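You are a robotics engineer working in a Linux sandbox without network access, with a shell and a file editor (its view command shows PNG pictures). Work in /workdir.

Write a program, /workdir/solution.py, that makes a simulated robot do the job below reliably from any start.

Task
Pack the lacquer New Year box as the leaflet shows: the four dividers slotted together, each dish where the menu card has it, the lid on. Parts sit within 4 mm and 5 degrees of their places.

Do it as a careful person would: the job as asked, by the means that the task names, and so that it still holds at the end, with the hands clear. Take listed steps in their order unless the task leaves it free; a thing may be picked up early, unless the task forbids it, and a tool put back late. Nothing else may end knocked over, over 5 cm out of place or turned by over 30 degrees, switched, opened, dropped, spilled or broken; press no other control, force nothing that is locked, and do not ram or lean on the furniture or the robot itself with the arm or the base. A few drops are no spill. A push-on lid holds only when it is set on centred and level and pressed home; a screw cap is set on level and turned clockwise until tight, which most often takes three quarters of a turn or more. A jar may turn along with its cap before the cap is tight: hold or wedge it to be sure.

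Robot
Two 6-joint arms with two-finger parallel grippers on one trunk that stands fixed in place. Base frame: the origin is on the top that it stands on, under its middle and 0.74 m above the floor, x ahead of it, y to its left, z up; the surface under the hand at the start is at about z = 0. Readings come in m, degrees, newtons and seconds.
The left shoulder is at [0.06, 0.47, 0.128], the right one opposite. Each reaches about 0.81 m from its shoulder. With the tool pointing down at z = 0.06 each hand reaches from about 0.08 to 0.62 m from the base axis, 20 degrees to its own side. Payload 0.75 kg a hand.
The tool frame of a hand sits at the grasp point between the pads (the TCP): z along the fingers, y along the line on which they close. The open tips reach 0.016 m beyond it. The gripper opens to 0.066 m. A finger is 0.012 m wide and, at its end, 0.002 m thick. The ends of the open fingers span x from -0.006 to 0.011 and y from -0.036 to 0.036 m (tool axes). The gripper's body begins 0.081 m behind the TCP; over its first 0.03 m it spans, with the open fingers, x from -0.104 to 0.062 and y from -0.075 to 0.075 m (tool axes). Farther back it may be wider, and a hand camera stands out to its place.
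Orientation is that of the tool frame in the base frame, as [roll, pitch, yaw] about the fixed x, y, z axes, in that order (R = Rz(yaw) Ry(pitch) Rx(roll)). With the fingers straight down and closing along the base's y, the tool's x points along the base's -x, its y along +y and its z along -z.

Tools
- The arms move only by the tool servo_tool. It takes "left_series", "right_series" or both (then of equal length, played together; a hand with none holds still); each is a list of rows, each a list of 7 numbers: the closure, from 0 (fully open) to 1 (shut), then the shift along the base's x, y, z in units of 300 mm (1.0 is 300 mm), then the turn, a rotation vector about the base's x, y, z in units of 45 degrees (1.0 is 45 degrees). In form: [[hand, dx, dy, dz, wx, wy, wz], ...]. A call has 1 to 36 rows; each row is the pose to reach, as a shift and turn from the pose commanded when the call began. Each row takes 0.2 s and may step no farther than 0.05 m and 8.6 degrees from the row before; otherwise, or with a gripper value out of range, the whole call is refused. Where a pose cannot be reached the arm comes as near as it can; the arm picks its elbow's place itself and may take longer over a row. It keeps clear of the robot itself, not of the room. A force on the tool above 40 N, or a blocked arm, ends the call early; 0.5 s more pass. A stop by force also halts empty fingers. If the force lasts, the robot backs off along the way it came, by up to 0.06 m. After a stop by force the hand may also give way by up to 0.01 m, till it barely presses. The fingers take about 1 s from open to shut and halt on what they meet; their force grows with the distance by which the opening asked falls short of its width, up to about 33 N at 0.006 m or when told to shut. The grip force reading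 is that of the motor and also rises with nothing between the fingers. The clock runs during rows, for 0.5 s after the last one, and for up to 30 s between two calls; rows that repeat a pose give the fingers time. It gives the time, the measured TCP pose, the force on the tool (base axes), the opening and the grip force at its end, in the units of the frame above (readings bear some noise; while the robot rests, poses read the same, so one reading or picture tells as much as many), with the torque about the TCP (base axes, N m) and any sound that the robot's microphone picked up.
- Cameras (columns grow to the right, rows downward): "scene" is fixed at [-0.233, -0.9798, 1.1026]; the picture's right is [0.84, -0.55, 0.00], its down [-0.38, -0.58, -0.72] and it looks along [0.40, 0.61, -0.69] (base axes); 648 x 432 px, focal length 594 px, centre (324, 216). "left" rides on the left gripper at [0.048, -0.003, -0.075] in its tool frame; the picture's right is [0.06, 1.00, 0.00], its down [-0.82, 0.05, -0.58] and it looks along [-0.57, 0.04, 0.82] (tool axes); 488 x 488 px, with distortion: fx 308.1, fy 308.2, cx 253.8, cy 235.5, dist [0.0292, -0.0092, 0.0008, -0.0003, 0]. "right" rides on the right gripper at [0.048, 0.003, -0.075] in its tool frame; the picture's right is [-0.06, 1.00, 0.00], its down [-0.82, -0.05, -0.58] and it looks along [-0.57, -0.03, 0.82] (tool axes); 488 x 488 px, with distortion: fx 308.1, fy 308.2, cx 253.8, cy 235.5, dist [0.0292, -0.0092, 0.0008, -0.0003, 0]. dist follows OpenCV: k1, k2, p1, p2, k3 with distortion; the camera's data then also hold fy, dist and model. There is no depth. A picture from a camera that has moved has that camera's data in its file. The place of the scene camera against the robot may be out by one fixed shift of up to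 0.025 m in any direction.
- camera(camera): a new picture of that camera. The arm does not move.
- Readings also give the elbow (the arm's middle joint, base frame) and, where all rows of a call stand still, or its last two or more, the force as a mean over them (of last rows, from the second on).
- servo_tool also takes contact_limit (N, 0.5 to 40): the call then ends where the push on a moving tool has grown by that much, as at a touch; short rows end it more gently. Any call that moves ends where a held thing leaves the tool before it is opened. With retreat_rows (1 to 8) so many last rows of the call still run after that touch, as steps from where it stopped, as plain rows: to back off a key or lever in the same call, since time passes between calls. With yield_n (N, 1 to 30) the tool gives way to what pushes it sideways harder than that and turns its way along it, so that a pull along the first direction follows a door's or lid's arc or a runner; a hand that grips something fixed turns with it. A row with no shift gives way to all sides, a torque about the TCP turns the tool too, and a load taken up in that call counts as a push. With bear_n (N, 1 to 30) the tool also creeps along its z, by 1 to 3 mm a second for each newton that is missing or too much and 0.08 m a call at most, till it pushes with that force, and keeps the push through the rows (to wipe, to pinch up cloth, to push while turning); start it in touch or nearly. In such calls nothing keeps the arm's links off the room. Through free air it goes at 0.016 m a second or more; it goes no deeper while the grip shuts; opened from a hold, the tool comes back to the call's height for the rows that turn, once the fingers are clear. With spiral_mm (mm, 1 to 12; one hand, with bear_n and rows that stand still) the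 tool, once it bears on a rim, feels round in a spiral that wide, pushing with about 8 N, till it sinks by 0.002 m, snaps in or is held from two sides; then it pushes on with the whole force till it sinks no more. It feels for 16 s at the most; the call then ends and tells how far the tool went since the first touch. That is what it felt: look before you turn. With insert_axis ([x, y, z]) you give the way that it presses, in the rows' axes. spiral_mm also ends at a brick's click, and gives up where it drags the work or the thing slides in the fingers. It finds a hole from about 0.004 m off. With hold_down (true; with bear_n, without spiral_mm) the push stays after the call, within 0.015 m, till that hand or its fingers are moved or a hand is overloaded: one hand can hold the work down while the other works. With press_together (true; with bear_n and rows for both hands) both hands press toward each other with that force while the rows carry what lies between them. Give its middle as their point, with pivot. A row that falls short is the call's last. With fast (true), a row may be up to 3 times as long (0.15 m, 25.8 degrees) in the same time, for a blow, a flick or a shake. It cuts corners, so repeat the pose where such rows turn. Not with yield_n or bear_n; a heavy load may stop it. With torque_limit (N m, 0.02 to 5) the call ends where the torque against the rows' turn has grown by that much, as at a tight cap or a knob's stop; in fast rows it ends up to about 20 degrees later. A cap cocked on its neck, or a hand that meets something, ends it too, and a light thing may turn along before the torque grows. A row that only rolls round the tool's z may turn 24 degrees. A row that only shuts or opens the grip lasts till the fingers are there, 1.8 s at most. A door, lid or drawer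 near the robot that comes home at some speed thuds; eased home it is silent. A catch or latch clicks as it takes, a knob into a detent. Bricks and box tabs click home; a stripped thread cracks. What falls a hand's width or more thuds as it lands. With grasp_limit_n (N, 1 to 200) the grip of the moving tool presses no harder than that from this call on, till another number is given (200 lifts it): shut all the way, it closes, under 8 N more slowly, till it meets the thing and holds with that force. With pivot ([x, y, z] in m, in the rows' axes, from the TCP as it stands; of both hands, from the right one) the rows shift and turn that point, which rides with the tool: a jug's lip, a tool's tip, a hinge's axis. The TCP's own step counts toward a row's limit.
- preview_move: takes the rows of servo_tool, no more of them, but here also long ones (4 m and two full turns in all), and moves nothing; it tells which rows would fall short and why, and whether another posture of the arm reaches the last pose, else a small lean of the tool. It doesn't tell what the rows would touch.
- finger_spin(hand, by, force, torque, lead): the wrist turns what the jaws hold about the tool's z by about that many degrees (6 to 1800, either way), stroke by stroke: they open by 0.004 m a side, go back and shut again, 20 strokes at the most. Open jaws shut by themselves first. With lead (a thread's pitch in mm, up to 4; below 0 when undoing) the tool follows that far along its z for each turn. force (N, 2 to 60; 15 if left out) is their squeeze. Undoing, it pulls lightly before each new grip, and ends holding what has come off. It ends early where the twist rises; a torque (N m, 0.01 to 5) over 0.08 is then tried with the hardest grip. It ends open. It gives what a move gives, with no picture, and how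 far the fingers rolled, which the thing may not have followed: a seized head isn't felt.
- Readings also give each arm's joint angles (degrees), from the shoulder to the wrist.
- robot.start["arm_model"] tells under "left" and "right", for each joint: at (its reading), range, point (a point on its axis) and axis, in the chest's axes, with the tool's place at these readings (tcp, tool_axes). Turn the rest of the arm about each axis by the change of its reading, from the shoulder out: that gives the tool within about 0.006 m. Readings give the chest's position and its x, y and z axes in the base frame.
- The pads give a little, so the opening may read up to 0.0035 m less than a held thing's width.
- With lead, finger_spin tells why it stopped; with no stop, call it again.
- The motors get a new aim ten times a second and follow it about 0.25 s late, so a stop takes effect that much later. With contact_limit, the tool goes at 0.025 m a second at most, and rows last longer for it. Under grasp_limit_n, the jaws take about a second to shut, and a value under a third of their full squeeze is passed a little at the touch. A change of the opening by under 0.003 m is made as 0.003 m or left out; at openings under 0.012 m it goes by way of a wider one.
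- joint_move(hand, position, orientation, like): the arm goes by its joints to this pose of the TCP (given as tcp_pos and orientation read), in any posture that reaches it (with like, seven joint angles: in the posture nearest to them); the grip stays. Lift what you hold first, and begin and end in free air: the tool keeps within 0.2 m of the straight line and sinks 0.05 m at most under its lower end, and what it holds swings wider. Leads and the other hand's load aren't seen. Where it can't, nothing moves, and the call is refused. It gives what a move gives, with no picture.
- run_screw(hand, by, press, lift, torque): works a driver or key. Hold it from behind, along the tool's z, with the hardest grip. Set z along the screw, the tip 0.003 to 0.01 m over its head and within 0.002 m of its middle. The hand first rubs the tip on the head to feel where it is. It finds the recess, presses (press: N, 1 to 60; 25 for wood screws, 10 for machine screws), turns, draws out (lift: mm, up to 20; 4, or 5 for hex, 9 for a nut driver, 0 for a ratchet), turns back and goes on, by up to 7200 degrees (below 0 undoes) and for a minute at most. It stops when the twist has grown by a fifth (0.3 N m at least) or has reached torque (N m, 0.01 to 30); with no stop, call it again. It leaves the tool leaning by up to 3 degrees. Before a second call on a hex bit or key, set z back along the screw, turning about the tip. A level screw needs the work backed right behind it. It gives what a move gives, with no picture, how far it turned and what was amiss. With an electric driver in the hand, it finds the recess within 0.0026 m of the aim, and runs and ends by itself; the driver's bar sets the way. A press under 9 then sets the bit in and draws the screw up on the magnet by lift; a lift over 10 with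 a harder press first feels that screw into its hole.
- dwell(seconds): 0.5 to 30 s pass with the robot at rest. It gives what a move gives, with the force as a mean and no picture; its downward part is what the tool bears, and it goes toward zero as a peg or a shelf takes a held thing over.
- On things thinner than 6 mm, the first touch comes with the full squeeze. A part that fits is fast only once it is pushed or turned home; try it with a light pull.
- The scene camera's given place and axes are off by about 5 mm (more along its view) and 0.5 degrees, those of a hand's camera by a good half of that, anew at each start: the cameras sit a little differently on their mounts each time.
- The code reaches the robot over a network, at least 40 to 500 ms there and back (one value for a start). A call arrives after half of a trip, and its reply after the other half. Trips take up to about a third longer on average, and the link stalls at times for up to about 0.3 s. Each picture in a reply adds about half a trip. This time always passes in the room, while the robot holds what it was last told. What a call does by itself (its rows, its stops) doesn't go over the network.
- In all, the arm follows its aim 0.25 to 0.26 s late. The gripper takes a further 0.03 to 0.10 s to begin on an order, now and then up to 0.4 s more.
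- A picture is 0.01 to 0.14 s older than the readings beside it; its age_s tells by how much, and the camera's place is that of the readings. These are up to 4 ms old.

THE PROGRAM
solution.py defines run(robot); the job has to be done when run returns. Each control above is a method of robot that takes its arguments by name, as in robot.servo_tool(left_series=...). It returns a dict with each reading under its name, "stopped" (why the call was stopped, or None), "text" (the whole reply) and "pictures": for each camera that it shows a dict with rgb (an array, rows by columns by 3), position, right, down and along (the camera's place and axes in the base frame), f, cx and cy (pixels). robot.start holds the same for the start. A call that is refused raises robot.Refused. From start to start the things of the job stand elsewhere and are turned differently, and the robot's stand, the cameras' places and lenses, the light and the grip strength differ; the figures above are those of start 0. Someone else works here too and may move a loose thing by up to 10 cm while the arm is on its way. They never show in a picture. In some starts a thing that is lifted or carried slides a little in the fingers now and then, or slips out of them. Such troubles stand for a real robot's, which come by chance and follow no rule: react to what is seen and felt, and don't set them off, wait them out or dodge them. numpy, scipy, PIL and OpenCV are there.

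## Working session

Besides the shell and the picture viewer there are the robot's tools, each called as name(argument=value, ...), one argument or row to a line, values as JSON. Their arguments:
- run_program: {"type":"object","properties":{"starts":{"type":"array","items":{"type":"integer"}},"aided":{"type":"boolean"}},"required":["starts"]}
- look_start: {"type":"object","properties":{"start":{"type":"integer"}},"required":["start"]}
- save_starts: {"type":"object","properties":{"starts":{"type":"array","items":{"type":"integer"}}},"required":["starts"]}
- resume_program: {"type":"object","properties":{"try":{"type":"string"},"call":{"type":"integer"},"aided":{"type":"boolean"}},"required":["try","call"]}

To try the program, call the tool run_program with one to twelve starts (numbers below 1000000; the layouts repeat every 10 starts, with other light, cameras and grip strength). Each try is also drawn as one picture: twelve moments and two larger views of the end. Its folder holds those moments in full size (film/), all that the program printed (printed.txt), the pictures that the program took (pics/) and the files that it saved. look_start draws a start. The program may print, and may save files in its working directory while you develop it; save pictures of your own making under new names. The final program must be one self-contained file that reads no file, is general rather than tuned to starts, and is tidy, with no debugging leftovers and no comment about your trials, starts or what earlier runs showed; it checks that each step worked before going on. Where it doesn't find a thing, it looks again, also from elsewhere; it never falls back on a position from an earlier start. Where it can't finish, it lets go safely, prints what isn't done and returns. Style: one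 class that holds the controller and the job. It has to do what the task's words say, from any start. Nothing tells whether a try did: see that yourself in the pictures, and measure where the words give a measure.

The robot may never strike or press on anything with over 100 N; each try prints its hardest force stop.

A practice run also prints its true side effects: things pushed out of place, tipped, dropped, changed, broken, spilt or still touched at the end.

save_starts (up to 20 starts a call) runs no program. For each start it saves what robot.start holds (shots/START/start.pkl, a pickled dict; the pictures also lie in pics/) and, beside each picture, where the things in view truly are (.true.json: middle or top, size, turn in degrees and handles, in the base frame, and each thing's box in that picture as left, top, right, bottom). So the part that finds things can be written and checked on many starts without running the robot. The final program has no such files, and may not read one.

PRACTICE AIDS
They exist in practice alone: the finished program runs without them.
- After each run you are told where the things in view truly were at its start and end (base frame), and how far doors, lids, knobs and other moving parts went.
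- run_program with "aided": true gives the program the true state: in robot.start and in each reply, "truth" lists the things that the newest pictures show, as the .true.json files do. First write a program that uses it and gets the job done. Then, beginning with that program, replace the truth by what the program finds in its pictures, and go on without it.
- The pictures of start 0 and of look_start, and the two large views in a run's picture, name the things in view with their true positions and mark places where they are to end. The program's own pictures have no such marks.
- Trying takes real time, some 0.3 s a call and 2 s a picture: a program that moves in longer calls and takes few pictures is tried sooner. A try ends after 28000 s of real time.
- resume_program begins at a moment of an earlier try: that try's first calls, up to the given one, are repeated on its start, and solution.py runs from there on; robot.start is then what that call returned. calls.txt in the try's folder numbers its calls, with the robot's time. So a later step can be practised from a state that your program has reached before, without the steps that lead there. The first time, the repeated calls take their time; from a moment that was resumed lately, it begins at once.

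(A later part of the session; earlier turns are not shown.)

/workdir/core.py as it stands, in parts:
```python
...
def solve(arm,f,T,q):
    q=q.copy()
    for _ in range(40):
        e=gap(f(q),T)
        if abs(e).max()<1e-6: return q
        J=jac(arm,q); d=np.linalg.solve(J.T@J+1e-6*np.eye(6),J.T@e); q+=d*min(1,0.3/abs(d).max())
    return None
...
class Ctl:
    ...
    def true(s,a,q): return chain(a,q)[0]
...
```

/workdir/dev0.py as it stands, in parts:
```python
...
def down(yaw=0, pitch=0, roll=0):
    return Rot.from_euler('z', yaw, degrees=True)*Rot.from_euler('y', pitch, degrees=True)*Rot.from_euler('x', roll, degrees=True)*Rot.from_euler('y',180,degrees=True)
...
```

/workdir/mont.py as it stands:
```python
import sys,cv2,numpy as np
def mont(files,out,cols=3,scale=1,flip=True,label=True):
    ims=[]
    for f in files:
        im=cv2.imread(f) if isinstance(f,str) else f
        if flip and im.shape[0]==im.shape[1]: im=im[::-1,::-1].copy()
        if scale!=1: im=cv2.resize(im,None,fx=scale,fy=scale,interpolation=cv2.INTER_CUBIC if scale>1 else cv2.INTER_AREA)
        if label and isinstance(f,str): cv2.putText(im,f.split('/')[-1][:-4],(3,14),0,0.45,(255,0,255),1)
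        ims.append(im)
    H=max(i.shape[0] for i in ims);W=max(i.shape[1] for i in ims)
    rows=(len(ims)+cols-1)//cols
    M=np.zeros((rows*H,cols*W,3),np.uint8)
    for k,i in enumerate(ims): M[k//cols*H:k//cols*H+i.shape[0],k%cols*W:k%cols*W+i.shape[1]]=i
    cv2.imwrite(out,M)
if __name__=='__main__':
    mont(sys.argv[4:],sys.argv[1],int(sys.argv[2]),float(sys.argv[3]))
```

```bash
mkdir -p /workdir/src && cd /workdir/src && cat > a_geom.py <<'E'
"""Packs the lacquer New Year box: four dividers, nine dishes as on the menu card, the lid.

The arms' readings are some degrees off, so each arm first calibrates itself on its own pictures
of the box and the lid. Every part is then measured from close by before it is gripped or set down.
"""
from types import SimpleNamespace as Record

import cv2
import numpy as np
from scipy.optimize import least_squares, linear_sum_assignment
from scipy.spatial.transform import Rotation

HANDS = ("left", "right")
JOINTS = [0, 1, 3, 4, 5, 6]
OPEN = 0.066
ROW_UNITS = np.array([0.3] * 3 + [np.pi / 4] * 3)
MOUNTS = {"left": [0.048, -0.003, -0.075, -0.48941, -0.46269, 1.45936],
          "right": [0.048, 0.003, -0.075, -0.46869, -0.49862, 1.57512]}
# Outline of a finger as its own camera sees it: tool axes, y counted from the pad.
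FINGER = np.array([[9.4, -0.1, 14.6], [0.3, -0.2, 15.4], [-27.8, 7.4, -62.5], [-27.8, 97.4, -62.5],
                   [18.4, 80.6, -29.5], [18.4, 20.6, -29.5], [9.2, 1.3, 16.9]]) * 1e-3

BOX_HALF, BOX_INNER, BOX_TOP, BOX_STRIPE, BOX_FLOOR = 0.106, 0.1005, 0.052, 0.043, 0.004
LID_LINE, LID_TOP = 0.0955, 0.0138
OUTWARD = np.array([[0, 1, 0], [-1, 0, 0], [0, -1, 0], [1, 0, 0]])


class Trouble(Exception):
    """A step that could not be done."""


# ---------------------------------------------------------------- poses and kinematics

def pose(rotation, position):
    T = np.eye(4)
    T[:3, :3], T[:3, 3] = rotation, position
    return T


def twist(x):
    return pose(cv2.Rodrigues(np.array(x[3:6], float))[0], x[:3])


def untwist(T):
    return np.r_[T[:3, 3], cv2.Rodrigues(T[:3, :3].copy())[0].ravel()]


def inverse(T):
    return pose(T[:3, :3].T, -T[:3, :3].T @ T[:3, 3])


def apply(T, points):
    return np.asarray(points) @ T[:3, :3].T + T[:3, 3]


def flat(x=0.0, y=0.0, z=0.0, yaw=0.0):
    return twist([x, y, z, 0, 0, np.radians(yaw)])


def heading(T):
    return np.degrees(np.arctan2(-T[0, 1], T[1, 1]))


def level(T, z=0.0):
    return flat(T[0, 3], T[1, 3], z, heading(T))


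def hand_pose(position, yaw=0.0, pitch=0.0, roll=0.0):
    """Fingers down; at yaw 0 they close along y and the camera looks ahead."""
    turn = Rotation.from_euler("ZYX", [yaw, pitch, roll], degrees=True).as_matrix()
    return pose(turn @ np.diag([-1.0, 1.0, -1.0]), position)


def gap(A, B):
    """Shift and rotation vector from A to B in base axes."""
    return np.r_[B[:3, 3] - A[:3, 3], Rotation.from_matrix(B[:3, :3] @ A[:3, :3].T).as_rotvec()]


def make_arm(start, name):
    model, chest = start["arm_model"][name], np.array(start["chest position"])
    axes = np.array(model["axis"], float)[JOINTS]
    axes /= np.linalg.norm(axes, axis=1)[:, None]
    points = np.array(model["point"])[JOINTS] + chest
    screws = np.zeros((6, 4, 4))
    for screw, axis, point in zip(screws, axes, points):
        screw[:3, :3], screw[:3, 3] = np.cross(np.eye(3), axis), -np.cross(axis, point)
    tool = pose(Rotation.from_matrix(np.array(model["tool_axes"]).T).as_matrix(), np.array(model["tcp"]) + chest)
    return Record(
        name=name, home=np.radians(model["at"])[JOINTS], limits=np.radians(model["range"])[JOINTS],
        axes=axes, points=points, screws=screws, tool=tool, closure=0.0,
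        offsets=np.zeros(6), mount=twist(MOUNTS[name]), calibrated=False,
        lag=np.r_[0, 0, 0.008, np.zeros(9), np.radians([0, -0.85, -0.3, -0.8, -0.4, 0]),
                  np.radians([0.13, 0.95, 0.45, 0.12, 0.2, 0.15])],
        lag_cov=np.diag(np.r_[[0.003] * 3, np.radians([1.0] * 3 + [0.1] * 6 + [0.3] * 6),
                              np.radians([0.05, 0.2, 0.12, 0.05, 0.06, 0.06])] ** 2))


def chain(arm, q):
    """Tool pose, joint axes and points on them, for one or many postures."""
    angle = (np.asarray(q) - arm.home)[..., None, None]
    steps = np.eye(4) + np.sin(angle) * arm.screws + (1 - np.cos(angle)) * (arm.screws @ arm.screws)
    frames = [steps[..., 0, :, :]]
    for joint in range(1, 6):
        frames.append(frames[-1] @ steps[..., joint, :, :])
    frames = np.stack(frames, -3)
    axes = (frames[..., :3, :3] @ arm.axes[..., None])[..., 0]
    points = (frames[..., :3, :3] @ arm.points[..., None])[..., 0] + frames[..., :3, 3]
    return frames[..., 5, :, :] @ arm.tool, axes, points


def jacobian(T, axes, points):
    return np.vstack([np.cross(axes, T[:3, 3] - points).T, axes.T])


def tool_pose(arm, q=None):
    return chain(arm, (arm.q if q is None else q) + arm.offsets)[0]


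def posture(arm, goal, seed):
    """Joint readings at which the tool truly is at goal, or None."""
    q = seed.copy()
    for _ in range(40):
        state = chain(arm, q + arm.offsets)
        miss = gap(state[0], goal)
        if abs(miss).max() < 1e-6:
            return q
        J = jacobian(*state)
        step = np.linalg.solve(J.T @ J + 1e-6 * np.eye(6), J.T @ miss)
        q += step * min(1, 0.4 / abs(step).max())
    return None


def reach(arm, goal, margin=3.0):
    """A posture for goal that keeps clear of the joints' limits and of the stretched elbow, or None."""
    for seed in (arm.q, arm.home):
        q = posture(arm, goal, seed)
        if q is not None:
            q[5] = (q[5] + np.pi) % (2 * np.pi) - np.pi
            room = np.degrees(np.minimum(q - arm.limits[:, 0], arm.limits[:, 1] - q))
            if room.min() > margin and np.degrees(q[2]) > 15 + 2 * margin:
                return q
    return None


def lag_matrix(arm, q):
    """How the command leads the joints: by a fixed offset of the tool, a drift and gravity's pull."""
    T, axes, points = chain(arm, q)
    lever = (np.cross((points[4] + T[:3, 3]) / 2 - points, [0, 0, -1.0]) * axes).sum(1) / 0.3
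    frame = np.eye(6)
    frame[3:, 3:] = T[:3, :3]
    return np.hstack([-np.linalg.solve(jacobian(T, axes, points), frame), np.eye(6), np.diag(lever)])
E
cat > b_vision.py <<'E'


# ---------------------------------------------------------------- pictures

def make_view(picture, arm):
    """A hand camera's picture with its lens, its pose and the part that the fingers leave free."""
    rgb = cv2.GaussianBlur(np.asarray(picture["rgb"], np.float32), (0, 0), 0.6)
    red, green, blue = rgb.transpose(2, 0, 1)
    view = Record(
        rgb=rgb, redness=(red - np.maximum(green, blue)) / (red + 25), yellow=np.minimum(red, green) - blue,
        focal=np.array([picture["f"], picture.get("fy", picture["f"])]),
        centre=np.array([picture["cx"], picture["cy"]]), lens=picture.get("dist", np.zeros(5)),
        q=arm.q.copy(), tool=tool_pose(arm), T=tool_pose(arm) @ arm.mount, free=np.ones(red.shape, np.uint8))
    for side in (1, -1):
        outline = apply(inverse(arm.mount), (FINGER + [0, arm.width / 2, 0]) * [1, side, 1])
        cv2.fillPoly(view.free, [project(view, outline).round().astype(np.int32)], 0)
    view.free = cv2.erode(view.free, np.ones((9, 9) if arm.calibrated else (25, 25), np.uint8))
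    return view


def project(view, points):
    depth = np.maximum(points[..., 2], 1e-3)
    x, y = points[..., 0] / depth, points[..., 1] / depth
    r2 = np.minimum(x * x + y * y, 2.0)
    k1, k2, p1, p2, k3 = view.lens
    scale = 1 + r2 * (k1 + r2 * (k2 + r2 * k3))
    bent = [x * scale + 2 * p1 * x * y + p2 * (r2 + 2 * x * x), y * scale + p1 * (r2 + 2 * y * y) + 2 * p2 * x * y]
    return np.stack(bent, -1) * view.focal + view.centre


def sample(image, pixels):
    pixels = np.clip(pixels, -1e4, 1e4).astype(np.float32)
    return cv2.remap(image, pixels[..., 0], pixels[..., 1], cv2.INTER_CUBIC, borderMode=cv2.BORDER_REPLICATE)


def is_free(view, pixels):
    rows, columns = view.free.shape
    u, v = np.moveaxis(np.round(np.clip(pixels, -1e4, 1e4)).astype(int), -1, 0)
    inside = (u >= 2) & (u < columns - 2) & (v >= 2) & (v < rows - 2)
    return inside & (view.free[np.clip(v, 0, rows - 1), np.clip(u, 0, columns - 1)] > 0)


def lookup(view, image, points):
    """The image's values at a grid of base-frame points, and which of them are in sight."""
    local = apply(inverse(view.T), points)
    pixels = project(view, local)
    return sample(image, pixels), is_free(view, pixels) & (local[..., 2] > 0.02)


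def grid(half, cell):
    axis = np.arange(-round(half / cell), round(half / cell) + 1) * cell
    return np.stack([*np.meshgrid(axis, axis, indexing="ij"), np.zeros((len(axis),) * 2)], -1)


def best_match(score, places, cell, half, template, yaws):
    """The level pose at which template(x, y) fits the overhead map best, and how well."""
    best = (-np.inf, None)
    for yaw in yaws:
        x, y, _ = np.moveaxis(apply(flat(yaw=-yaw), grid(half, cell)), -1, 0)
        weights = template(x, y).astype(np.float32)
        match = cv2.filter2D(score.astype(np.float32), -1, weights, borderType=cv2.BORDER_CONSTANT)
        index = np.unravel_index(match.argmax(), match.shape)
        if match[index] / abs(weights).sum() > best[0]:
            best = (match[index] / abs(weights).sum(), flat(*places[index][:2], 0, yaw))
    return best


def edge(points, tangents, image, kind, least, sigma):
    """Model points on an edge: kind is +1 or -1 for a step, 0 for any colour step, 2 for a thin line."""
    return Record(points=points, tangents=tangents, image=image, kind=kind, least=least, sigma=sigma)


def segment(a, b, count):
    a, b = np.array(a, float), np.array(b, float)
    along = (np.arange(count) + 0.5)[:, None] / count
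    return a + along * (b - a), np.tile((b - a) / np.linalg.norm(b - a), (count, 1))


def square(half, z, cut=0.004):
    """The four sides of a square, in the order of OUTWARD."""
    return [segment(out * half + np.cross(out, [0, 0, half - cut]) + [0, 0, z],
                    out * half - np.cross(out, [0, 0, half - cut]) + [0, 0, z], 30) for out in OUTWARD]


def trace(view, line, T, span):
    """Searches across a model edge, span pixels either way, for its place in the picture."""
    local = apply(T, line.points)
    pixels = project(view, local)
    along = project(view, local + 1e-3 * line.tangents @ T[:3, :3].T) - pixels
    normals = along[:, ::-1] * [1, -1] / (np.linalg.norm(along, axis=1)[:, None] + 1e-12)
    steps = np.arange(-span - 3, span + 3.1, 0.5)
    probes = pixels[:, None] + normals[:, None] * steps[:, None]
    profile, free = sample(line.image, probes), is_free(view, probes)
    free, steps = free[:, 10:] & free[:, :-10], steps[5:-5]
    if line.kind == 2:
        strength = (profile[:, 5:-5] + (profile[:, 4:-6] + profile[:, 6:-4]) / 2
                    - profile[:, 10:] - profile[:, :-10]) / 2
    else:
        strength = profile[:, 7:-3] - profile[:, 3:-7]
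        strength = strength * line.kind if line.kind else np.linalg.norm(strength, axis=2)
    strength = strength * free
    peak = np.clip((strength * (1 - 0.3 * (steps / span) ** 2)).argmax(1), 1, len(steps) - 2)
    index = np.arange(len(peak))
    before, top, after = (strength[index, peak + k] for k in (-1, 0, 1))
    offset = steps[peak] + 0.25 * np.clip((before - after) / np.minimum(before - 2 * top + after, -1e-6), -2, 2)
    visible = (local[:, 2] > 0.02) & free[:, len(steps) // 2]
    found = visible & (top > line.least) & (top >= np.maximum(before, after))
    return pixels + normals * offset[:, None], normals, found & free[index, peak - 1] & free[index, peak + 1], visible


def fit(view, guess, model, spread, spans):
    """Fits a model's edges to the picture; spread says how far the pose may leave the guess."""
    start, x, spread = inverse(view.T) @ guess, np.zeros(6), np.array(spread, float)
    for span in spans:
        T, parts, visible = start @ twist(x), [], 0
        for line in model(view, inverse(T)[:3, 3], span):
            pixels, normals, found, shown = trace(view, line, T, span)
            count, visible = found.sum(), visible + shown.sum()
            parts.append((line.points[found], normals[found], pixels[found],
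                          np.full(count, 1 / (line.sigma * np.sqrt(1 + count / 2.5))),
                          np.full(count, max(1.5 * line.sigma, 0.4, span / 4))))
        if sum(len(part[0]) for part in parts) < 6:
            return Record(pose=guess, count=0, share=0.0)
        points, normals, pixels, weights, slack = (np.concatenate(column) for column in zip(*parts))
        for _ in range(4):
            T = start @ twist(x)
            misses = [((project(view, apply(T @ twist(d), points)) - pixels) * normals).sum(1)
                      for d in np.eye(7, 6, -1) * 1e-6]
            miss = misses[0]
            weight = weights / np.sqrt(1 + (miss / slack) ** 2) ** (1.5 if span < 4 else 1)
            A = (np.array(misses[1:]) - miss).T / 1e-6 * weight[:, None]
            information = A.T @ A + np.diag(spread ** -2.0)
            x = x - np.linalg.solve(information, A.T @ (miss * weight) + x / spread ** 2)
    good = abs(miss) < 2 * slack
    return Record(pose=view.T @ start @ twist(x), local=start @ twist(x), information=information, q=view.q,
                  count=int(good.sum()), share=good.sum() / max(visible, 1), pixels=pixels[good])


# ---------------------------------------------------------------- the things

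def box_edges(view, eye, span):
    lines = [edge(*side, view.redness, 1, 0.2, 0.8) for side in square(BOX_INNER, BOX_TOP)]
    if span <= 3:
        for out, rim, stripe in zip(OUTWARD, square(BOX_HALF, BOX_TOP), square(BOX_HALF, BOX_STRIPE)):
            if eye @ out < BOX_HALF - 0.002:
                lines.append(edge(*rim, view.rgb, 0, 25, 0.25))
            elif eye @ out - BOX_HALF > 0.35 * (eye[2] - BOX_TOP):
                lines.append(edge(*stripe, view.yellow, 2, 8, 0.4))
    return lines


def lid_edges(view, eye, span):
    return [edge(*side, view.yellow, 2, 4, 0.2) for side in square(LID_LINE, LID_TOP, 0.008)]


def spot_box(view, centre, half):
    """Rough pose of the box: a red square at the height of its rim."""
    places = grid(half, 0.005) + [centre[0], centre[1], BOX_TOP]
    redness, seen = lookup(view, view.redness, places)

    def template(x, y):
        size = np.maximum(abs(x), abs(y))
        return (size < 0.098) * np.where(size > 0.07, 1.0, 0.3) - 0.7 * ((size > 0.106) & (size < 0.13))

    return best_match(np.clip((redness - 0.2) / 0.1, -1, 1) * seen, places, 0.005, 0.18, template, range(-45, 45, 5))


def spot_lid(view, centre, half, z=0.0):
    """Rough pose of the lid: its gold line, with the red knob in the middle."""
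    places = grid(half, 0.003) + [centre[0], centre[1], z + LID_TOP]
    ridge = view.yellow - cv2.medianBlur(np.clip(view.yellow + 64, 0, 255).astype(np.uint8), 9) + 64.0
    thin, seen = lookup(view, cv2.dilate(np.clip(ridge / 15 - 0.3, 0, 1), np.ones((5, 5))), places)
    dark = np.clip(1.5 - lookup(view, view.yellow, places)[0] / 15, -1, 1)
    knob = cv2.dilate(cv2.blur(np.float32(lookup(view, view.redness, places + [0, 0, 0.022])[0] > 0.25), (5, 5)),
                      np.ones((7, 7)))
    thin = cv2.GaussianBlur(thin * seen * (cv2.blur(dark, (9, 9)) > -0.3), (0, 0), 1.0)
    best = (0.0, None)
    for yaw in np.arange(-45, 45, 3.0):
        x, y, _ = np.moveaxis(apply(flat(yaw=-yaw), grid(0.145, 0.003)), -1, 0)
        weights = np.float32(abs(np.maximum(abs(x), abs(y)) - LID_LINE) < 0.003)
        match = cv2.filter2D(thin, -1, weights / weights.sum(), borderType=cv2.BORDER_CONSTANT) * knob
        index = np.unravel_index(match.argmax(), match.shape)
        if match[index] > best[0]:
            best = (match[index], flat(*places[index][:2], z, yaw))
    return best
E
cat > c_ctl.py <<'E'


class Packer:
    """The controller of both arms and the job."""

    def __init__(self, robot):
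        self.robot = robot
        self.arms = {name: make_arm(robot.start, name) for name in HANDS}
        self.left, self.right = self.arms["left"], self.arms["right"]
        self.read(robot.start)
        for arm in self.arms.values():
            arm.command = arm.q.copy()
        self.box = self.lid = None

    # ------------------------------------------------------------ moving

    def read(self, reply):
        """Takes over the readings; the tool's pose refines the rounded joint angles."""
        weights = np.array([1e4] * 3 + [1500.0] * 3)
        for name, arm in self.arms.items():
            q = np.radians(reply[name + "_joint angles"])[JOINTS]
            turn = Rotation.from_euler("xyz", reply[name + "_orientation"], degrees=True).as_matrix()
            state = chain(arm, q)
            J = jacobian(*state) * weights[:, None]
            miss = gap(state[0], pose(turn, reply[name + "_tcp_pos"])) * weights
            arm.q = q + np.linalg.solve(J.T @ J + 1500 ** 2 * np.eye(6), J.T @ miss)
            arm.width = reply[name + "_width"]

    def send(self, arm, commands, **options):
        """Plays joint commands as rows. False if the robot stopped short; the command is then unsure."""
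        rows = [arm.command]
        for command in commands:
            step, last = gap(*chain(arm, [rows[-1], command])[0]), rows[-1]
            parts = int(max(np.linalg.norm(step[:3]) / 0.045, np.linalg.norm(step[3:]) / 0.135)) + 1
            rows += [last + (command - last) * (part + 1) / parts for part in range(parts)]
        for first in range(0, len(rows) - 1, 36):
            base, *poses = chain(arm, rows[first:first + 37])[0]
            series = [[float(arm.closure), *(gap(base, T) / ROW_UNITS).tolist()] for T in poses]
            reply = self.robot.servo_tool(**{arm.name + "_series": series}, **options)
            self.read(reply)
            arm.command = rows[first + len(poses)].copy()
            if reply["stopped"] or "out of reach" in reply["text"]:
                arm.command = arm.q + lag_matrix(arm, arm.q) @ arm.lag[:18]
                arm.lag_cov[:6, :6] += np.diag([0.01] * 3 + [0.03] * 3) ** 2
                return False
        return True

    def move(self, arm, goal, step=0.04, free=True):
        """Goes straight to goal, leading each joint by its friction; in free air it learns that lead."""
        end, start, here = reach(arm, goal, 1.5), arm.q.copy(), tool_pose(arm)
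        if end is None:
            raise Trouble("a pose is out of the %s arm's reach" % arm.name)
        shift = goal[:3, 3] - here[:3, 3]
        count = int(1.4 * max(np.linalg.norm(shift) / step, abs(end - start).max() / (3 * step))) + 1
        slack = arm.command - arm.q - lag_matrix(arm, arm.q) @ arm.lag[:18]
        commands, sides, q = [], np.zeros(6), start
        for t in np.linspace(0, 1, count + 1)[1:]:
            t = t * t * (3 - 2 * t)
            middle = start + t * (end - start)
            ahead = posture(arm, pose(tool_pose(arm, middle)[:3, :3], here[:3, 3] + t * shift), middle)
            ahead = middle if ahead is None else ahead
            moving = abs(ahead - q) > np.radians(0.03)
            sides, q = np.where(moving, np.sign(ahead - q), sides), np.where(moving, ahead, q)
            commands.append(q + lag_matrix(arm, q) @ arm.lag[:18] + np.where(sides, sides * arm.lag[18:], slack))
        if self.send(arm, commands + commands[-1:]) and free:
            self.learn(arm, sides, start)
        return gap(tool_pose(arm), goal)

    def learn(self, arm, sides, start):
        """Kalman update of the lead from the joints that were driven in the last move."""
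        travel = np.linalg.norm(arm.q - start)
        arm.lag_cov += np.diag(np.r_[np.zeros(6), [np.radians(0.06) ** 2 + (0.003 * travel) ** 2] * 6,
                                     np.zeros(6), [np.radians(0.015) ** 2] * 6])
        H = np.hstack([lag_matrix(arm, arm.q), np.diag(sides)])[sides != 0]
        miss = (arm.command - arm.q)[sides != 0] - H @ arm.lag
        noise = np.radians(0.08 + 0.1 * min(travel, 1.0)) ** 2 + (0.3 * miss) ** 2
        gain = arm.lag_cov @ H.T @ np.linalg.inv(H @ arm.lag_cov @ H.T + np.diag(noise))
        arm.lag = arm.lag + gain @ miss
        arm.lag[18:] = np.maximum(arm.lag[18:], 0)
        arm.lag_cov = arm.lag_cov - gain @ H @ arm.lag_cov

    def settle(self, arm, goal, within=0.001, step=0.04, tries=6):
        """Moves, then corrects until the tool is at goal; a degree counts as 1.5 mm."""
        for _ in range(tries):
            miss = self.move(arm, goal, step)
            if max(np.linalg.norm(miss[:3]), 0.086 * np.linalg.norm(miss[3:])) < within:
                break
        return miss

    def fingers(self, arm, width, force=200):
        arm.closure = float(np.clip(1 - width / OPEN, 0, 1))
        self.send(arm, [arm.command] * 2, grasp_limit_n=force)
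        return arm.width

    def travel(self, arm, goal, height):
        """Rises to height if lower, crosses over, and comes down to goal."""
        here = tool_pose(arm)
        if here[2, 3] < height - 0.01:
            self.move(arm, flat(z=height - here[2, 3]) @ here)
        if goal[2, 3] < height - 0.01:
            self.move(arm, flat(z=height - goal[2, 3]) @ goal)
        return self.move(arm, goal)

    # ------------------------------------------------------------ looking and calibrating

    def look(self, arm):
        return make_view(self.robot.camera(camera=arm.name)["pictures"][arm.name], arm)

    def viewpoint(self, arm, target, yaw, pitch, roll, distance):
        """The nearest safe pose to the wanted one from which the camera has target in sight, or None."""
        for change in (0, 10, -10, 20, -20, -30, -40):
            for further in (0, 0.04, -0.04, 0.08, 0.14):
                T = hand_pose([0, 0, 0], yaw, pitch + change, roll)
                T[:3, 3] = target - T[:3, :3] @ (np.array([-0.4, 0, 0.917]) * (distance + further) + MOUNTS[arm.name][:3])
                around = np.linalg.norm(T[:2, 3] - arm.points[0, :2])
                if (T[2, 3] > 0.12 and T[0, 3] < 0.43 and around > 0.16 and np.linalg.norm(T[:2, 3]) > 0.2
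                        and reach(arm, T, 8) is not None):
                    return T
        return None

    def find_square(self, view, thing, near=None):
        """Pose of the box or the lid in this view, or None; near is where it last was."""
        spot, model = (spot_box, box_edges) if thing == "box" else (spot_lid, lid_edges)
        score, guess = spot(view, *(((0.35, -0.2), 0.45) if near is None else (near[:2, 3], 0.26)))
        if score < 0.2:
            return None
        found = fit(view, guess, model, [0.02] * 3 + [0.08] * 3, (30, 18, 10, 6, 3, 2, 2))
        return found if found.count > 45 and found.share > 0.45 else None

    def calibrate(self, arm, sightings):
        """Joint offsets, camera mount and the things' places that explain the sightings; the worst misfit."""
        names = sorted({name for name, _ in sightings})
        places = {name: level(tool_pose(arm, found.q) @ arm.mount @ found.local) for name, found in sightings}
        slack = np.diag([0.0002] * 3 + [0.001] * 3) ** 2
        roots = [np.linalg.cholesky(np.linalg.inv(np.linalg.inv(found.information) + slack)).T
                 for _, found in sightings]
        spread = np.r_[np.radians([1.5, 1.5, 1.5, 4, 4, 4]), 0.002, 0.002, 0.004, [0.005] * 3]
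        postures = np.array([found.q for _, found in sightings])

        def unpack(x):
            return (x[:6], twist(x[6:12]) @ twist(MOUNTS[arm.name]),
                    {name: places[name] @ twist([*x[12 + 3 * k:14 + 3 * k], 0, 0, 0, x[14 + 3 * k]])
                     for k, name in enumerate(names)})

        def misfit(x):
            offsets, mount, things = unpack(x)
            cameras = chain(arm, postures + offsets)[0] @ mount
            return np.concatenate([root @ untwist(inverse(camera @ found.local) @ things[name])
                                   for root, camera, (name, found) in zip(roots, cameras, sightings)]
                                  + [x[:12] / spread])

        result = least_squares(misfit, np.zeros(12 + 3 * len(names)), x_scale=0.01, loss="soft_l1", f_scale=2.0)
        arm.offsets, arm.mount, things = unpack(result.x)
        return things, np.linalg.norm(result.fun[:-12].reshape(-1, 6), axis=1)
E
cd /workdir; cat > build.sh <<'E'
cat /workdir/src/[a-z]_*.py > /workdir/main.py
E
sh build.sh; cat > an12.py <<'E'
import pickle,sys,time
from main import *
np.set_printoptions(precision=2,suppress=True,linewidth=220)
L=pickle.load(open('runs/006_start2/log.pkl','rb'))
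class R: start=L[0][1]
P=Packer(R)
for h in ('right','left'):
    a=P.arms[h]; S=[]; near={}
    for i,e in enumerate([e for e in L if e[0]=='pic' and e[1]==h][:22]):
        P.read(e[3]); v=make_view(e[2]['pictures'][h],a); k='box' if i<12 else 'lid'; t=time.time()
        f=P.find_square(v,k,near.get(k))
        if f is None: print(i,'none'); continue
        S.append((k,f)); near,m=P.calibrate(a,S); a.calibrated=len(S)>=4
        print(i,k,f.count,round(f.share,2),'dq',np.degrees(a.offsets),'mount',untwist(a.mount@inverse(twist(MOUNTS[h])))*np.r_[[1e3]*3,[57.3]*3],near[k][:2,3]*1e3,round(heading(near[k]),2),'%.1f %.1f'%(m.max(),m.mean()),'%.2fs'%(time.time()-t))
E
python3 an12.py
```

```text
0 box 124 0.76 dq [ 0.    0.35  0.09  0.57 -1.68 -0.08] mount [-0.    0.01  0.46 -0.01  0.   -0.  ] [ 382.82 -133.99] 6.37 0.0 0.0 0.08s
1 box 104 0.75 dq [ 0.    0.45  0.69 -0.18 -2.4  -5.37] mount [-0.02  0.94 -2.43  0.1  -0.05 -0.02] [ 391.24 -132.18] 11.36 2.3 2.2 0.07s
2 box 122 0.69 dq [ 0.    0.29 -0.53 -0.27 -0.85 -6.22] mount [-0.04  1.91  5.1  -0.21 -0.07 -0.03] [ 390.62 -133.86] 12.02 3.3 3.0 0.08s
3 box 122 0.64 dq [-0.    0.15 -0.08 -0.16 -1.22 -6.21] mount [-1.1   1.43  3.52 -0.23 -0.11 -0.03] [ 391.21 -134.05] 12.04 4.4 3.6 0.09s
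4 box 74 0.58 dq [-0.    0.04 -0.11 -0.51 -1.05 -6.76] mount [-1.17  0.89  5.09 -0.27 -0.04 -0.03] [ 392.37 -136.12] 12.48 4.7 3.7 0.10s
5 box 101 0.63 dq [ 0.    0.01 -0.14 -0.56 -1.05 -6.9 ] mount [-1.1   0.65  5.55 -0.21  0.01 -0.03] [ 392.51 -136.39] 12.61 4.8 3.5 0.11s
6 box 123 0.69 dq [ 0.   -0.17  0.05 -0.55 -1.26 -6.42] mount [-1.42  1.24  5.87 -0.04  0.11 -0.03] [ 392.6  -136.33] 12.1 5.0 3.8 0.11s
7 box 122 0.69 dq [ 0.   -0.01 -0.1  -0.59 -1.29 -6.21] mount [-1.74  1.42  5.35 -0.06  0.11 -0.03] [ 393.61 -135.91] 11.91 4.8 3.6 0.10s
8 box 93 0.69 dq [-0.    0.13 -0.26 -0.58 -1.25 -6.15] mount [-1.33  1.74  5.32 -0.04  0.03 -0.02] [ 393.73 -135.38] 11.86 5.2 3.4 0.13s
9 box 96 0.52 dq [ 0.    0.06 -0.21 -0.58 -1.32 -6.07] mount [-1.57  1.93  5.59  0.02  0.11 -0.02] [ 393.87 -135.29] 11.79 5.3 3.5 0.11s
10 box 111 0.58 dq [ 0.    0.03 -0.18 -0.57 -1.36 -6.02] mount [-1.71  2.01  5.58  0.05  0.16 -0.02] [ 393.87 -135.17] 11.75 5.2 3.7 0.14s
11 box 106 0.65 dq [-0.    0.06 -0.22 -0.55 -1.33 -6.04] mount [-1.63  2.1   5.54  0.06  0.13 -0.02] [ 393.81 -135.03] 11.77 5.3 3.5 0.14s
12 lid 111 1.0 dq [ 0.    0.11 -0.27 -0.56 -1.3  -6.02] mount [-1.56  2.19  5.37  0.07  0.12 -0.02] [ 450.7  -441.68] 0.74 5.2 3.4 0.29s
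13 lid 74 0.94 dq [-0.    0.03 -0.22 -0.61 -1.31 -6.07] mount [-1.77  2.02  5.73  0.05  0.17 -0.02] [ 450.58 -442.37] 0.75 5.1 3.3 0.25s
14 lid 95 0.99 dq [ 0.    0.09 -0.3  -0.65 -1.26 -6.03] mount [-1.71  2.06  5.6   0.04  0.16 -0.02] [ 450.62 -442.55] 0.74 5.1 3.3 0.25s
15 lid 99 1.0 dq [ 0.    0.1  -0.31 -0.65 -1.25 -6.03] mount [-1.7   2.09  5.57  0.05  0.15 -0.02] [ 450.62 -442.56] 0.75 5.1 3.2 0.32s
16 lid 111 1.0 dq [ 0.    0.14 -0.35 -0.67 -1.24 -6.01] mount [-1.67  2.12  5.52  0.05  0.15 -0.02] [ 450.78 -442.65] 0.73 5.0 3.1 0.24s
17 lid 101 1.0 dq [-0.    0.16 -0.38 -0.67 -1.22 -6.04] mount [-1.59  2.11  5.46  0.05  0.14 -0.02] [ 450.76 -442.73] 0.77 5.0 3.0 0.25s
18 lid 116 0.99 dq [-0.    0.19 -0.4  -0.7  -1.22 -6.1 ] mount [-1.48  2.09  5.38  0.04  0.12 -0.02] [ 450.81 -442.91] 0.83 5.2 2.9 0.30s
19 lid 82 0.96 dq [ 0.    0.2  -0.41 -0.7  -1.22 -6.1 ] mount [-1.48  2.15  5.38  0.05  0.12 -0.02] [ 450.78 -442.87] 0.83 5.2 2.8 0.34s
20 lid 101 0.99 dq [-0.    0.21 -0.43 -0.71 -1.2  -6.11] mount [-1.39  2.15  5.34  0.06  0.1  -0.03] [ 450.75 -442.96] 0.84 5.3 2.8 0.34s
21 lid 112 1.0 dq [-0.    0.21 -0.41 -0.72 -1.21 -6.11] mount [-1.39  2.12  5.32  0.06  0.1  -0.03] [ 450.75 -443.06] 0.85 5.4 2.7 0.35s
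0 box 58 0.76 dq [ 0.   -0.37 -0.22  2.4   0.19 -0.79] mount [ 0.03 -0.01 -0.3   0.01 -0.01  0.  ] [ 361.39 -155.73] 7.01 0.3 0.3 0.07s
1 box 152 0.68 dq [ 0.    0.1  -0.5   4.09  1.16  2.77] mount [-0.25 -0.23  2.78  0.01  0.   -0.01] [ 370.12 -145.4 ] 10.56 1.1 0.7 0.07s
2 box 149 0.67 dq [ 0.    0.2  -0.47  3.98  1.21  2.97] mount [-1.43 -1.54  1.3  -0.04 -0.1  -0.01] [ 370.19 -146.1 ] 10.74 1.8 1.5 0.09s
3 box 89 0.55 dq [-0.   -0.46  0.1   4.07  1.25  3.96] mount [-3.34 -1.8   2.96 -0.2  -0.21 -0.02] [ 373.17 -145.1 ] 11.56 6.2 3.0 0.09s
4 box 104 0.68 dq [ 0.   -0.4   0.23  4.07  0.81  3.26] mount [-2.3  -1.33  2.21 -0.03  0.1  -0.02] [ 370.81 -145.38] 11.0 8.5 3.4 0.11s
5 box 77 0.69 dq [ 0.   -0.05 -0.06  3.99  1.14  3.04] mount [-1.8  -2.45  1.25 -0.17 -0.19 -0.01] [ 368.93 -145.36] 10.8 8.4 3.5 0.11s
6 none
7 none
8 none
9 none
```

```bash
cd /workdir; cat > dv.py <<'E'
import pickle,sys,time,glob,json
from main import *
from mont import mont
np.set_printoptions(precision=2,suppress=True,linewidth=220)
def load006():
    L=pickle.load(open('runs/006_start2/log.pkl','rb'))
    class R: start=L[0][1]
    P=Packer(R); V={}; TH={}
    for h in ('right','left'):
        a=P.arms[h]; S=[]; near={}; E=[e for e in L if e[0]=='pic' and e[1]==h]
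        for i,e in enumerate(E[:22]):
            P.read(e[3]); v=make_view(e[2]['pictures'][h],a); k='box' if i<12 else 'lid'
            f=P.find_square(v,k,near.get(k))
            if f is None: continue
            S.append((k,f)); near,m=P.calibrate(a,S); a.calibrated=len(S)>=4
        V[h]=[]; TH[h]=near
        for e in E:
            P.read(e[3]); V[h].append(make_view(e[2]['pictures'][h],a))
    return P,V,TH,L[0][1]['truth']
def top(v,T,half,cell):
    im,ok=lookup(v,v.rgb,apply(T,grid(half,cell)))
    im=np.clip(im*(0.5+0.5*ok[...,None]),0,255).astype(np.uint8)[::-1,::-1,::-1]
    return np.ascontiguousarray(im)
def show(v,pts=(),col=(0,255,0),s=1,im=None,world=True):
    if im is None: im=cv2.resize(np.clip(v.rgb[:,:,::-1],0,255).astype(np.uint8),None,fx=s,fy=s,interpolation=cv2.INTER_CUBIC)
    if len(pts):
        px=project(v,apply(inverse(v.T),pts)) if world else pts
        for p in px:
            if abs(p).max()<2000: cv2.circle(im,(int((p[0]+.5)*s*16-8),int((p[1]+.5)*s*16-8)),14,col,-1,cv2.LINE_AA,4)
    return im
E
cat > an13.py <<'E'
from dv import *
P,V,TH,tr=load006(); pickle.dump((V,TH,tr,P.arms),open('/tmp/v006.pkl','wb'))
R=flat(0.233+.006,-0.430-.001,0.029,-5)
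mont([top(v,R,.12,.0006) for v in V['right'][22:30]],'v/a.png',4,flip=False)
mont([top(V['right'][i],TH['right']['box']@flat(z=z),.115,.0005) for i,z in ((4,.028),(8,.028),(11,.028),(4,.004),(8,.004),(11,.004))],'v/b.png',3,flip=False)
E
python3 an13.py
```

```text
(no output)
```

View /workdir/v/a.png

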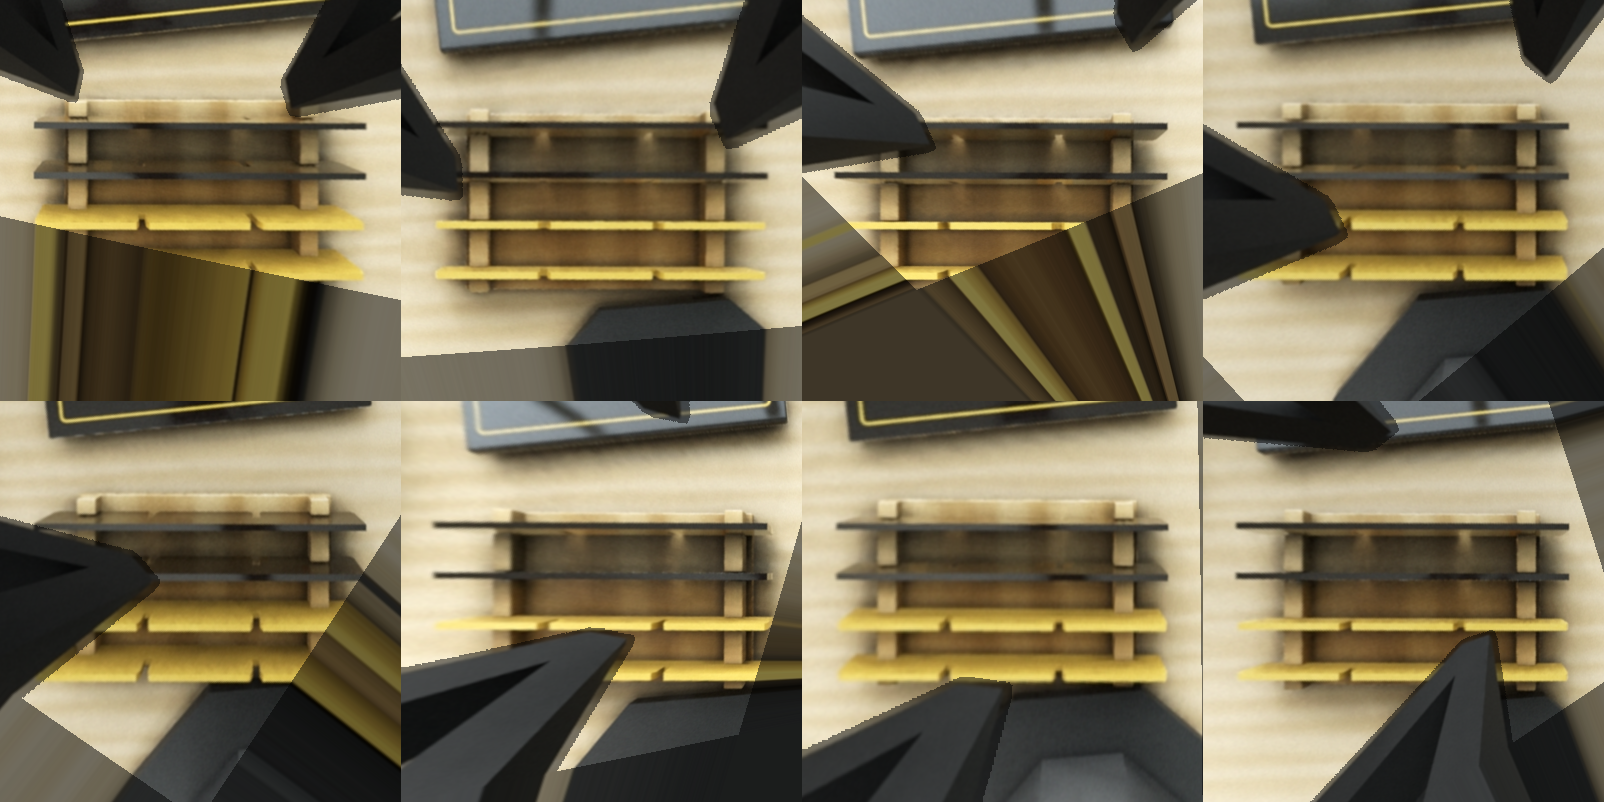

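View /workdir/v/b.png

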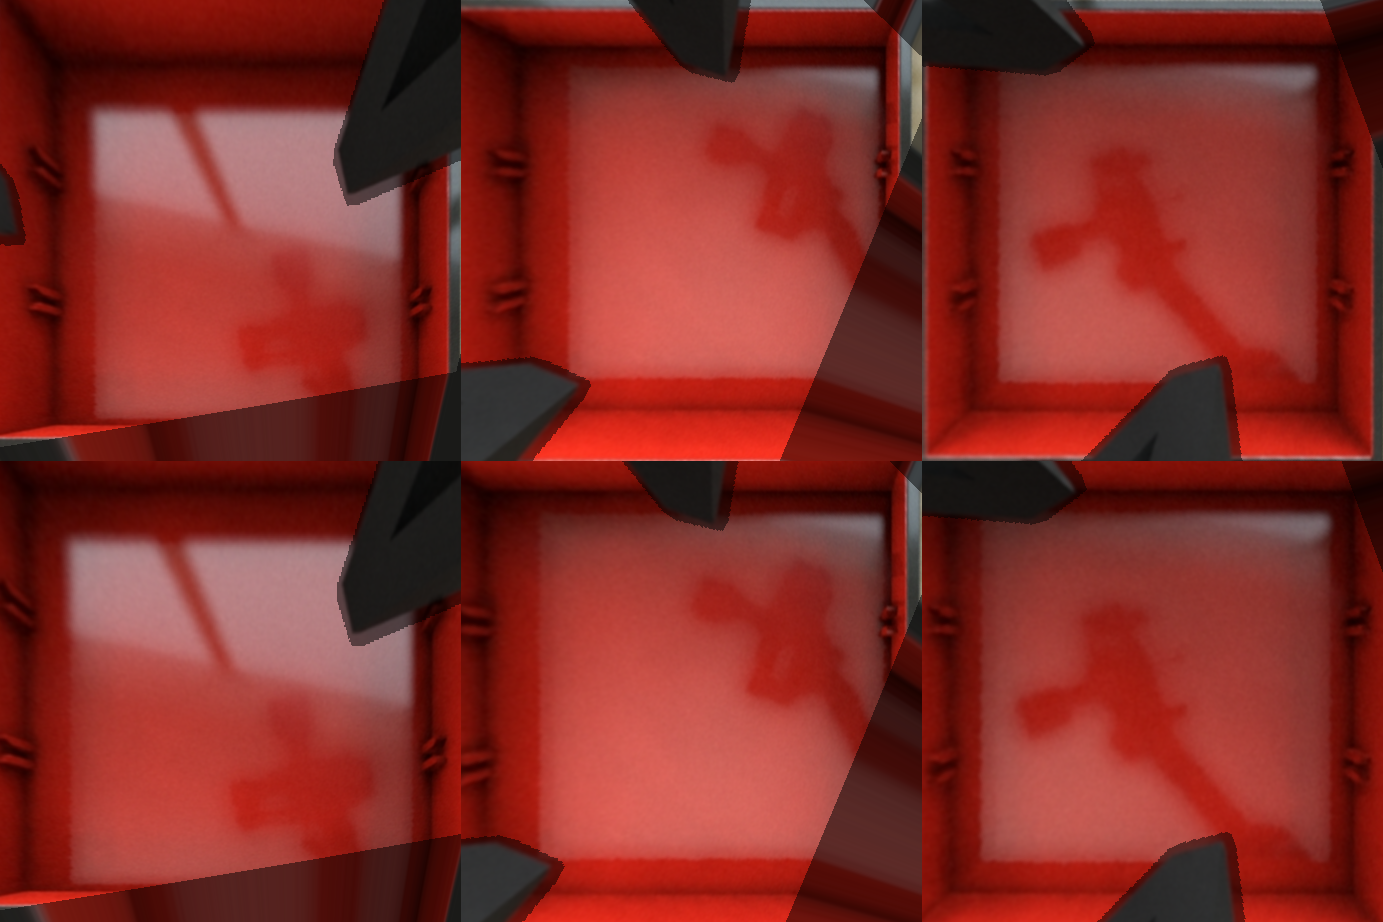

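```bash
cd /workdir; cat > an14.py <<'E'
from dv import *
V,TH,tr,arms=pickle.load(open('/tmp/v006.pkl','rb'))
T={t['name']:t for t in json.load(open('shots/2/pics/000_scene.true.json'))['things']}
def side(v,c,half=.04,cell=.0002,zc=.02):
    d=np.r_[c[:2]-v.T[:2,3],0]; d/=np.linalg.norm(d); u=np.cross(d,[0,0,1]); g=grid(half,cell)
    P=np.r_[c[:2],zc]+g[...,1:2]*u-g[...,0:1]*[0,0,1]
    im=np.clip(lookup(v,v.rgb,P)[0],0,255).astype(np.uint8)[:,:,::-1].copy()
    for z in (0,.01,.02,.03,.04): y=int((half-(z-zc))/cell); cv2.line(im,(0,y),(15,y),(255,0,255),1)
    cv2.putText(im,'%.0f'%np.degrees(np.arctan2(v.T[2,3]-zc,np.linalg.norm(c[:2]-v.T[:2,3]))),(20,15),0,.5,(255,0,255))
    return im
ims=[]
D=TH['right']['box']@inverse(flat(.387,-.134,0,12))
for i,n in ((7,'bean'),(6,'kelp'),(6,'pea'),(8,'bean'),(11,'fish cake'),(2,'bean')):
    ims.append(side(V['right'][i],apply(D,T[n+' dish']['centre'])))
L=TH['right']['lid']
for i in (13,22,24,27,25,26): ims.append(side(V['right'][i],L[:3,3]))
mont(ims,'v/a.png',4,flip=False)
E
python3 an14.py; python3 - <<'E'
import cv2
a=cv2.imread('/workdir/runs/006_start2/pics/174_left.png')[::-1,::-1]; b=cv2.imread('/workdir/runs/006_start2/pics/157_left.png')[::-1,::-1]
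import numpy as np
cv2.imwrite('/workdir/v/b.png',np.vstack([cv2.resize(a[30:290,50:400],None,fx=3,fy=3,interpolation=cv2.INTER_CUBIC),cv2.resize(b[10:110,80:430],None,fx=3,fy=3,interpolation=cv2.INTER_CUBIC)]))
E
```

```text
(no output)
```

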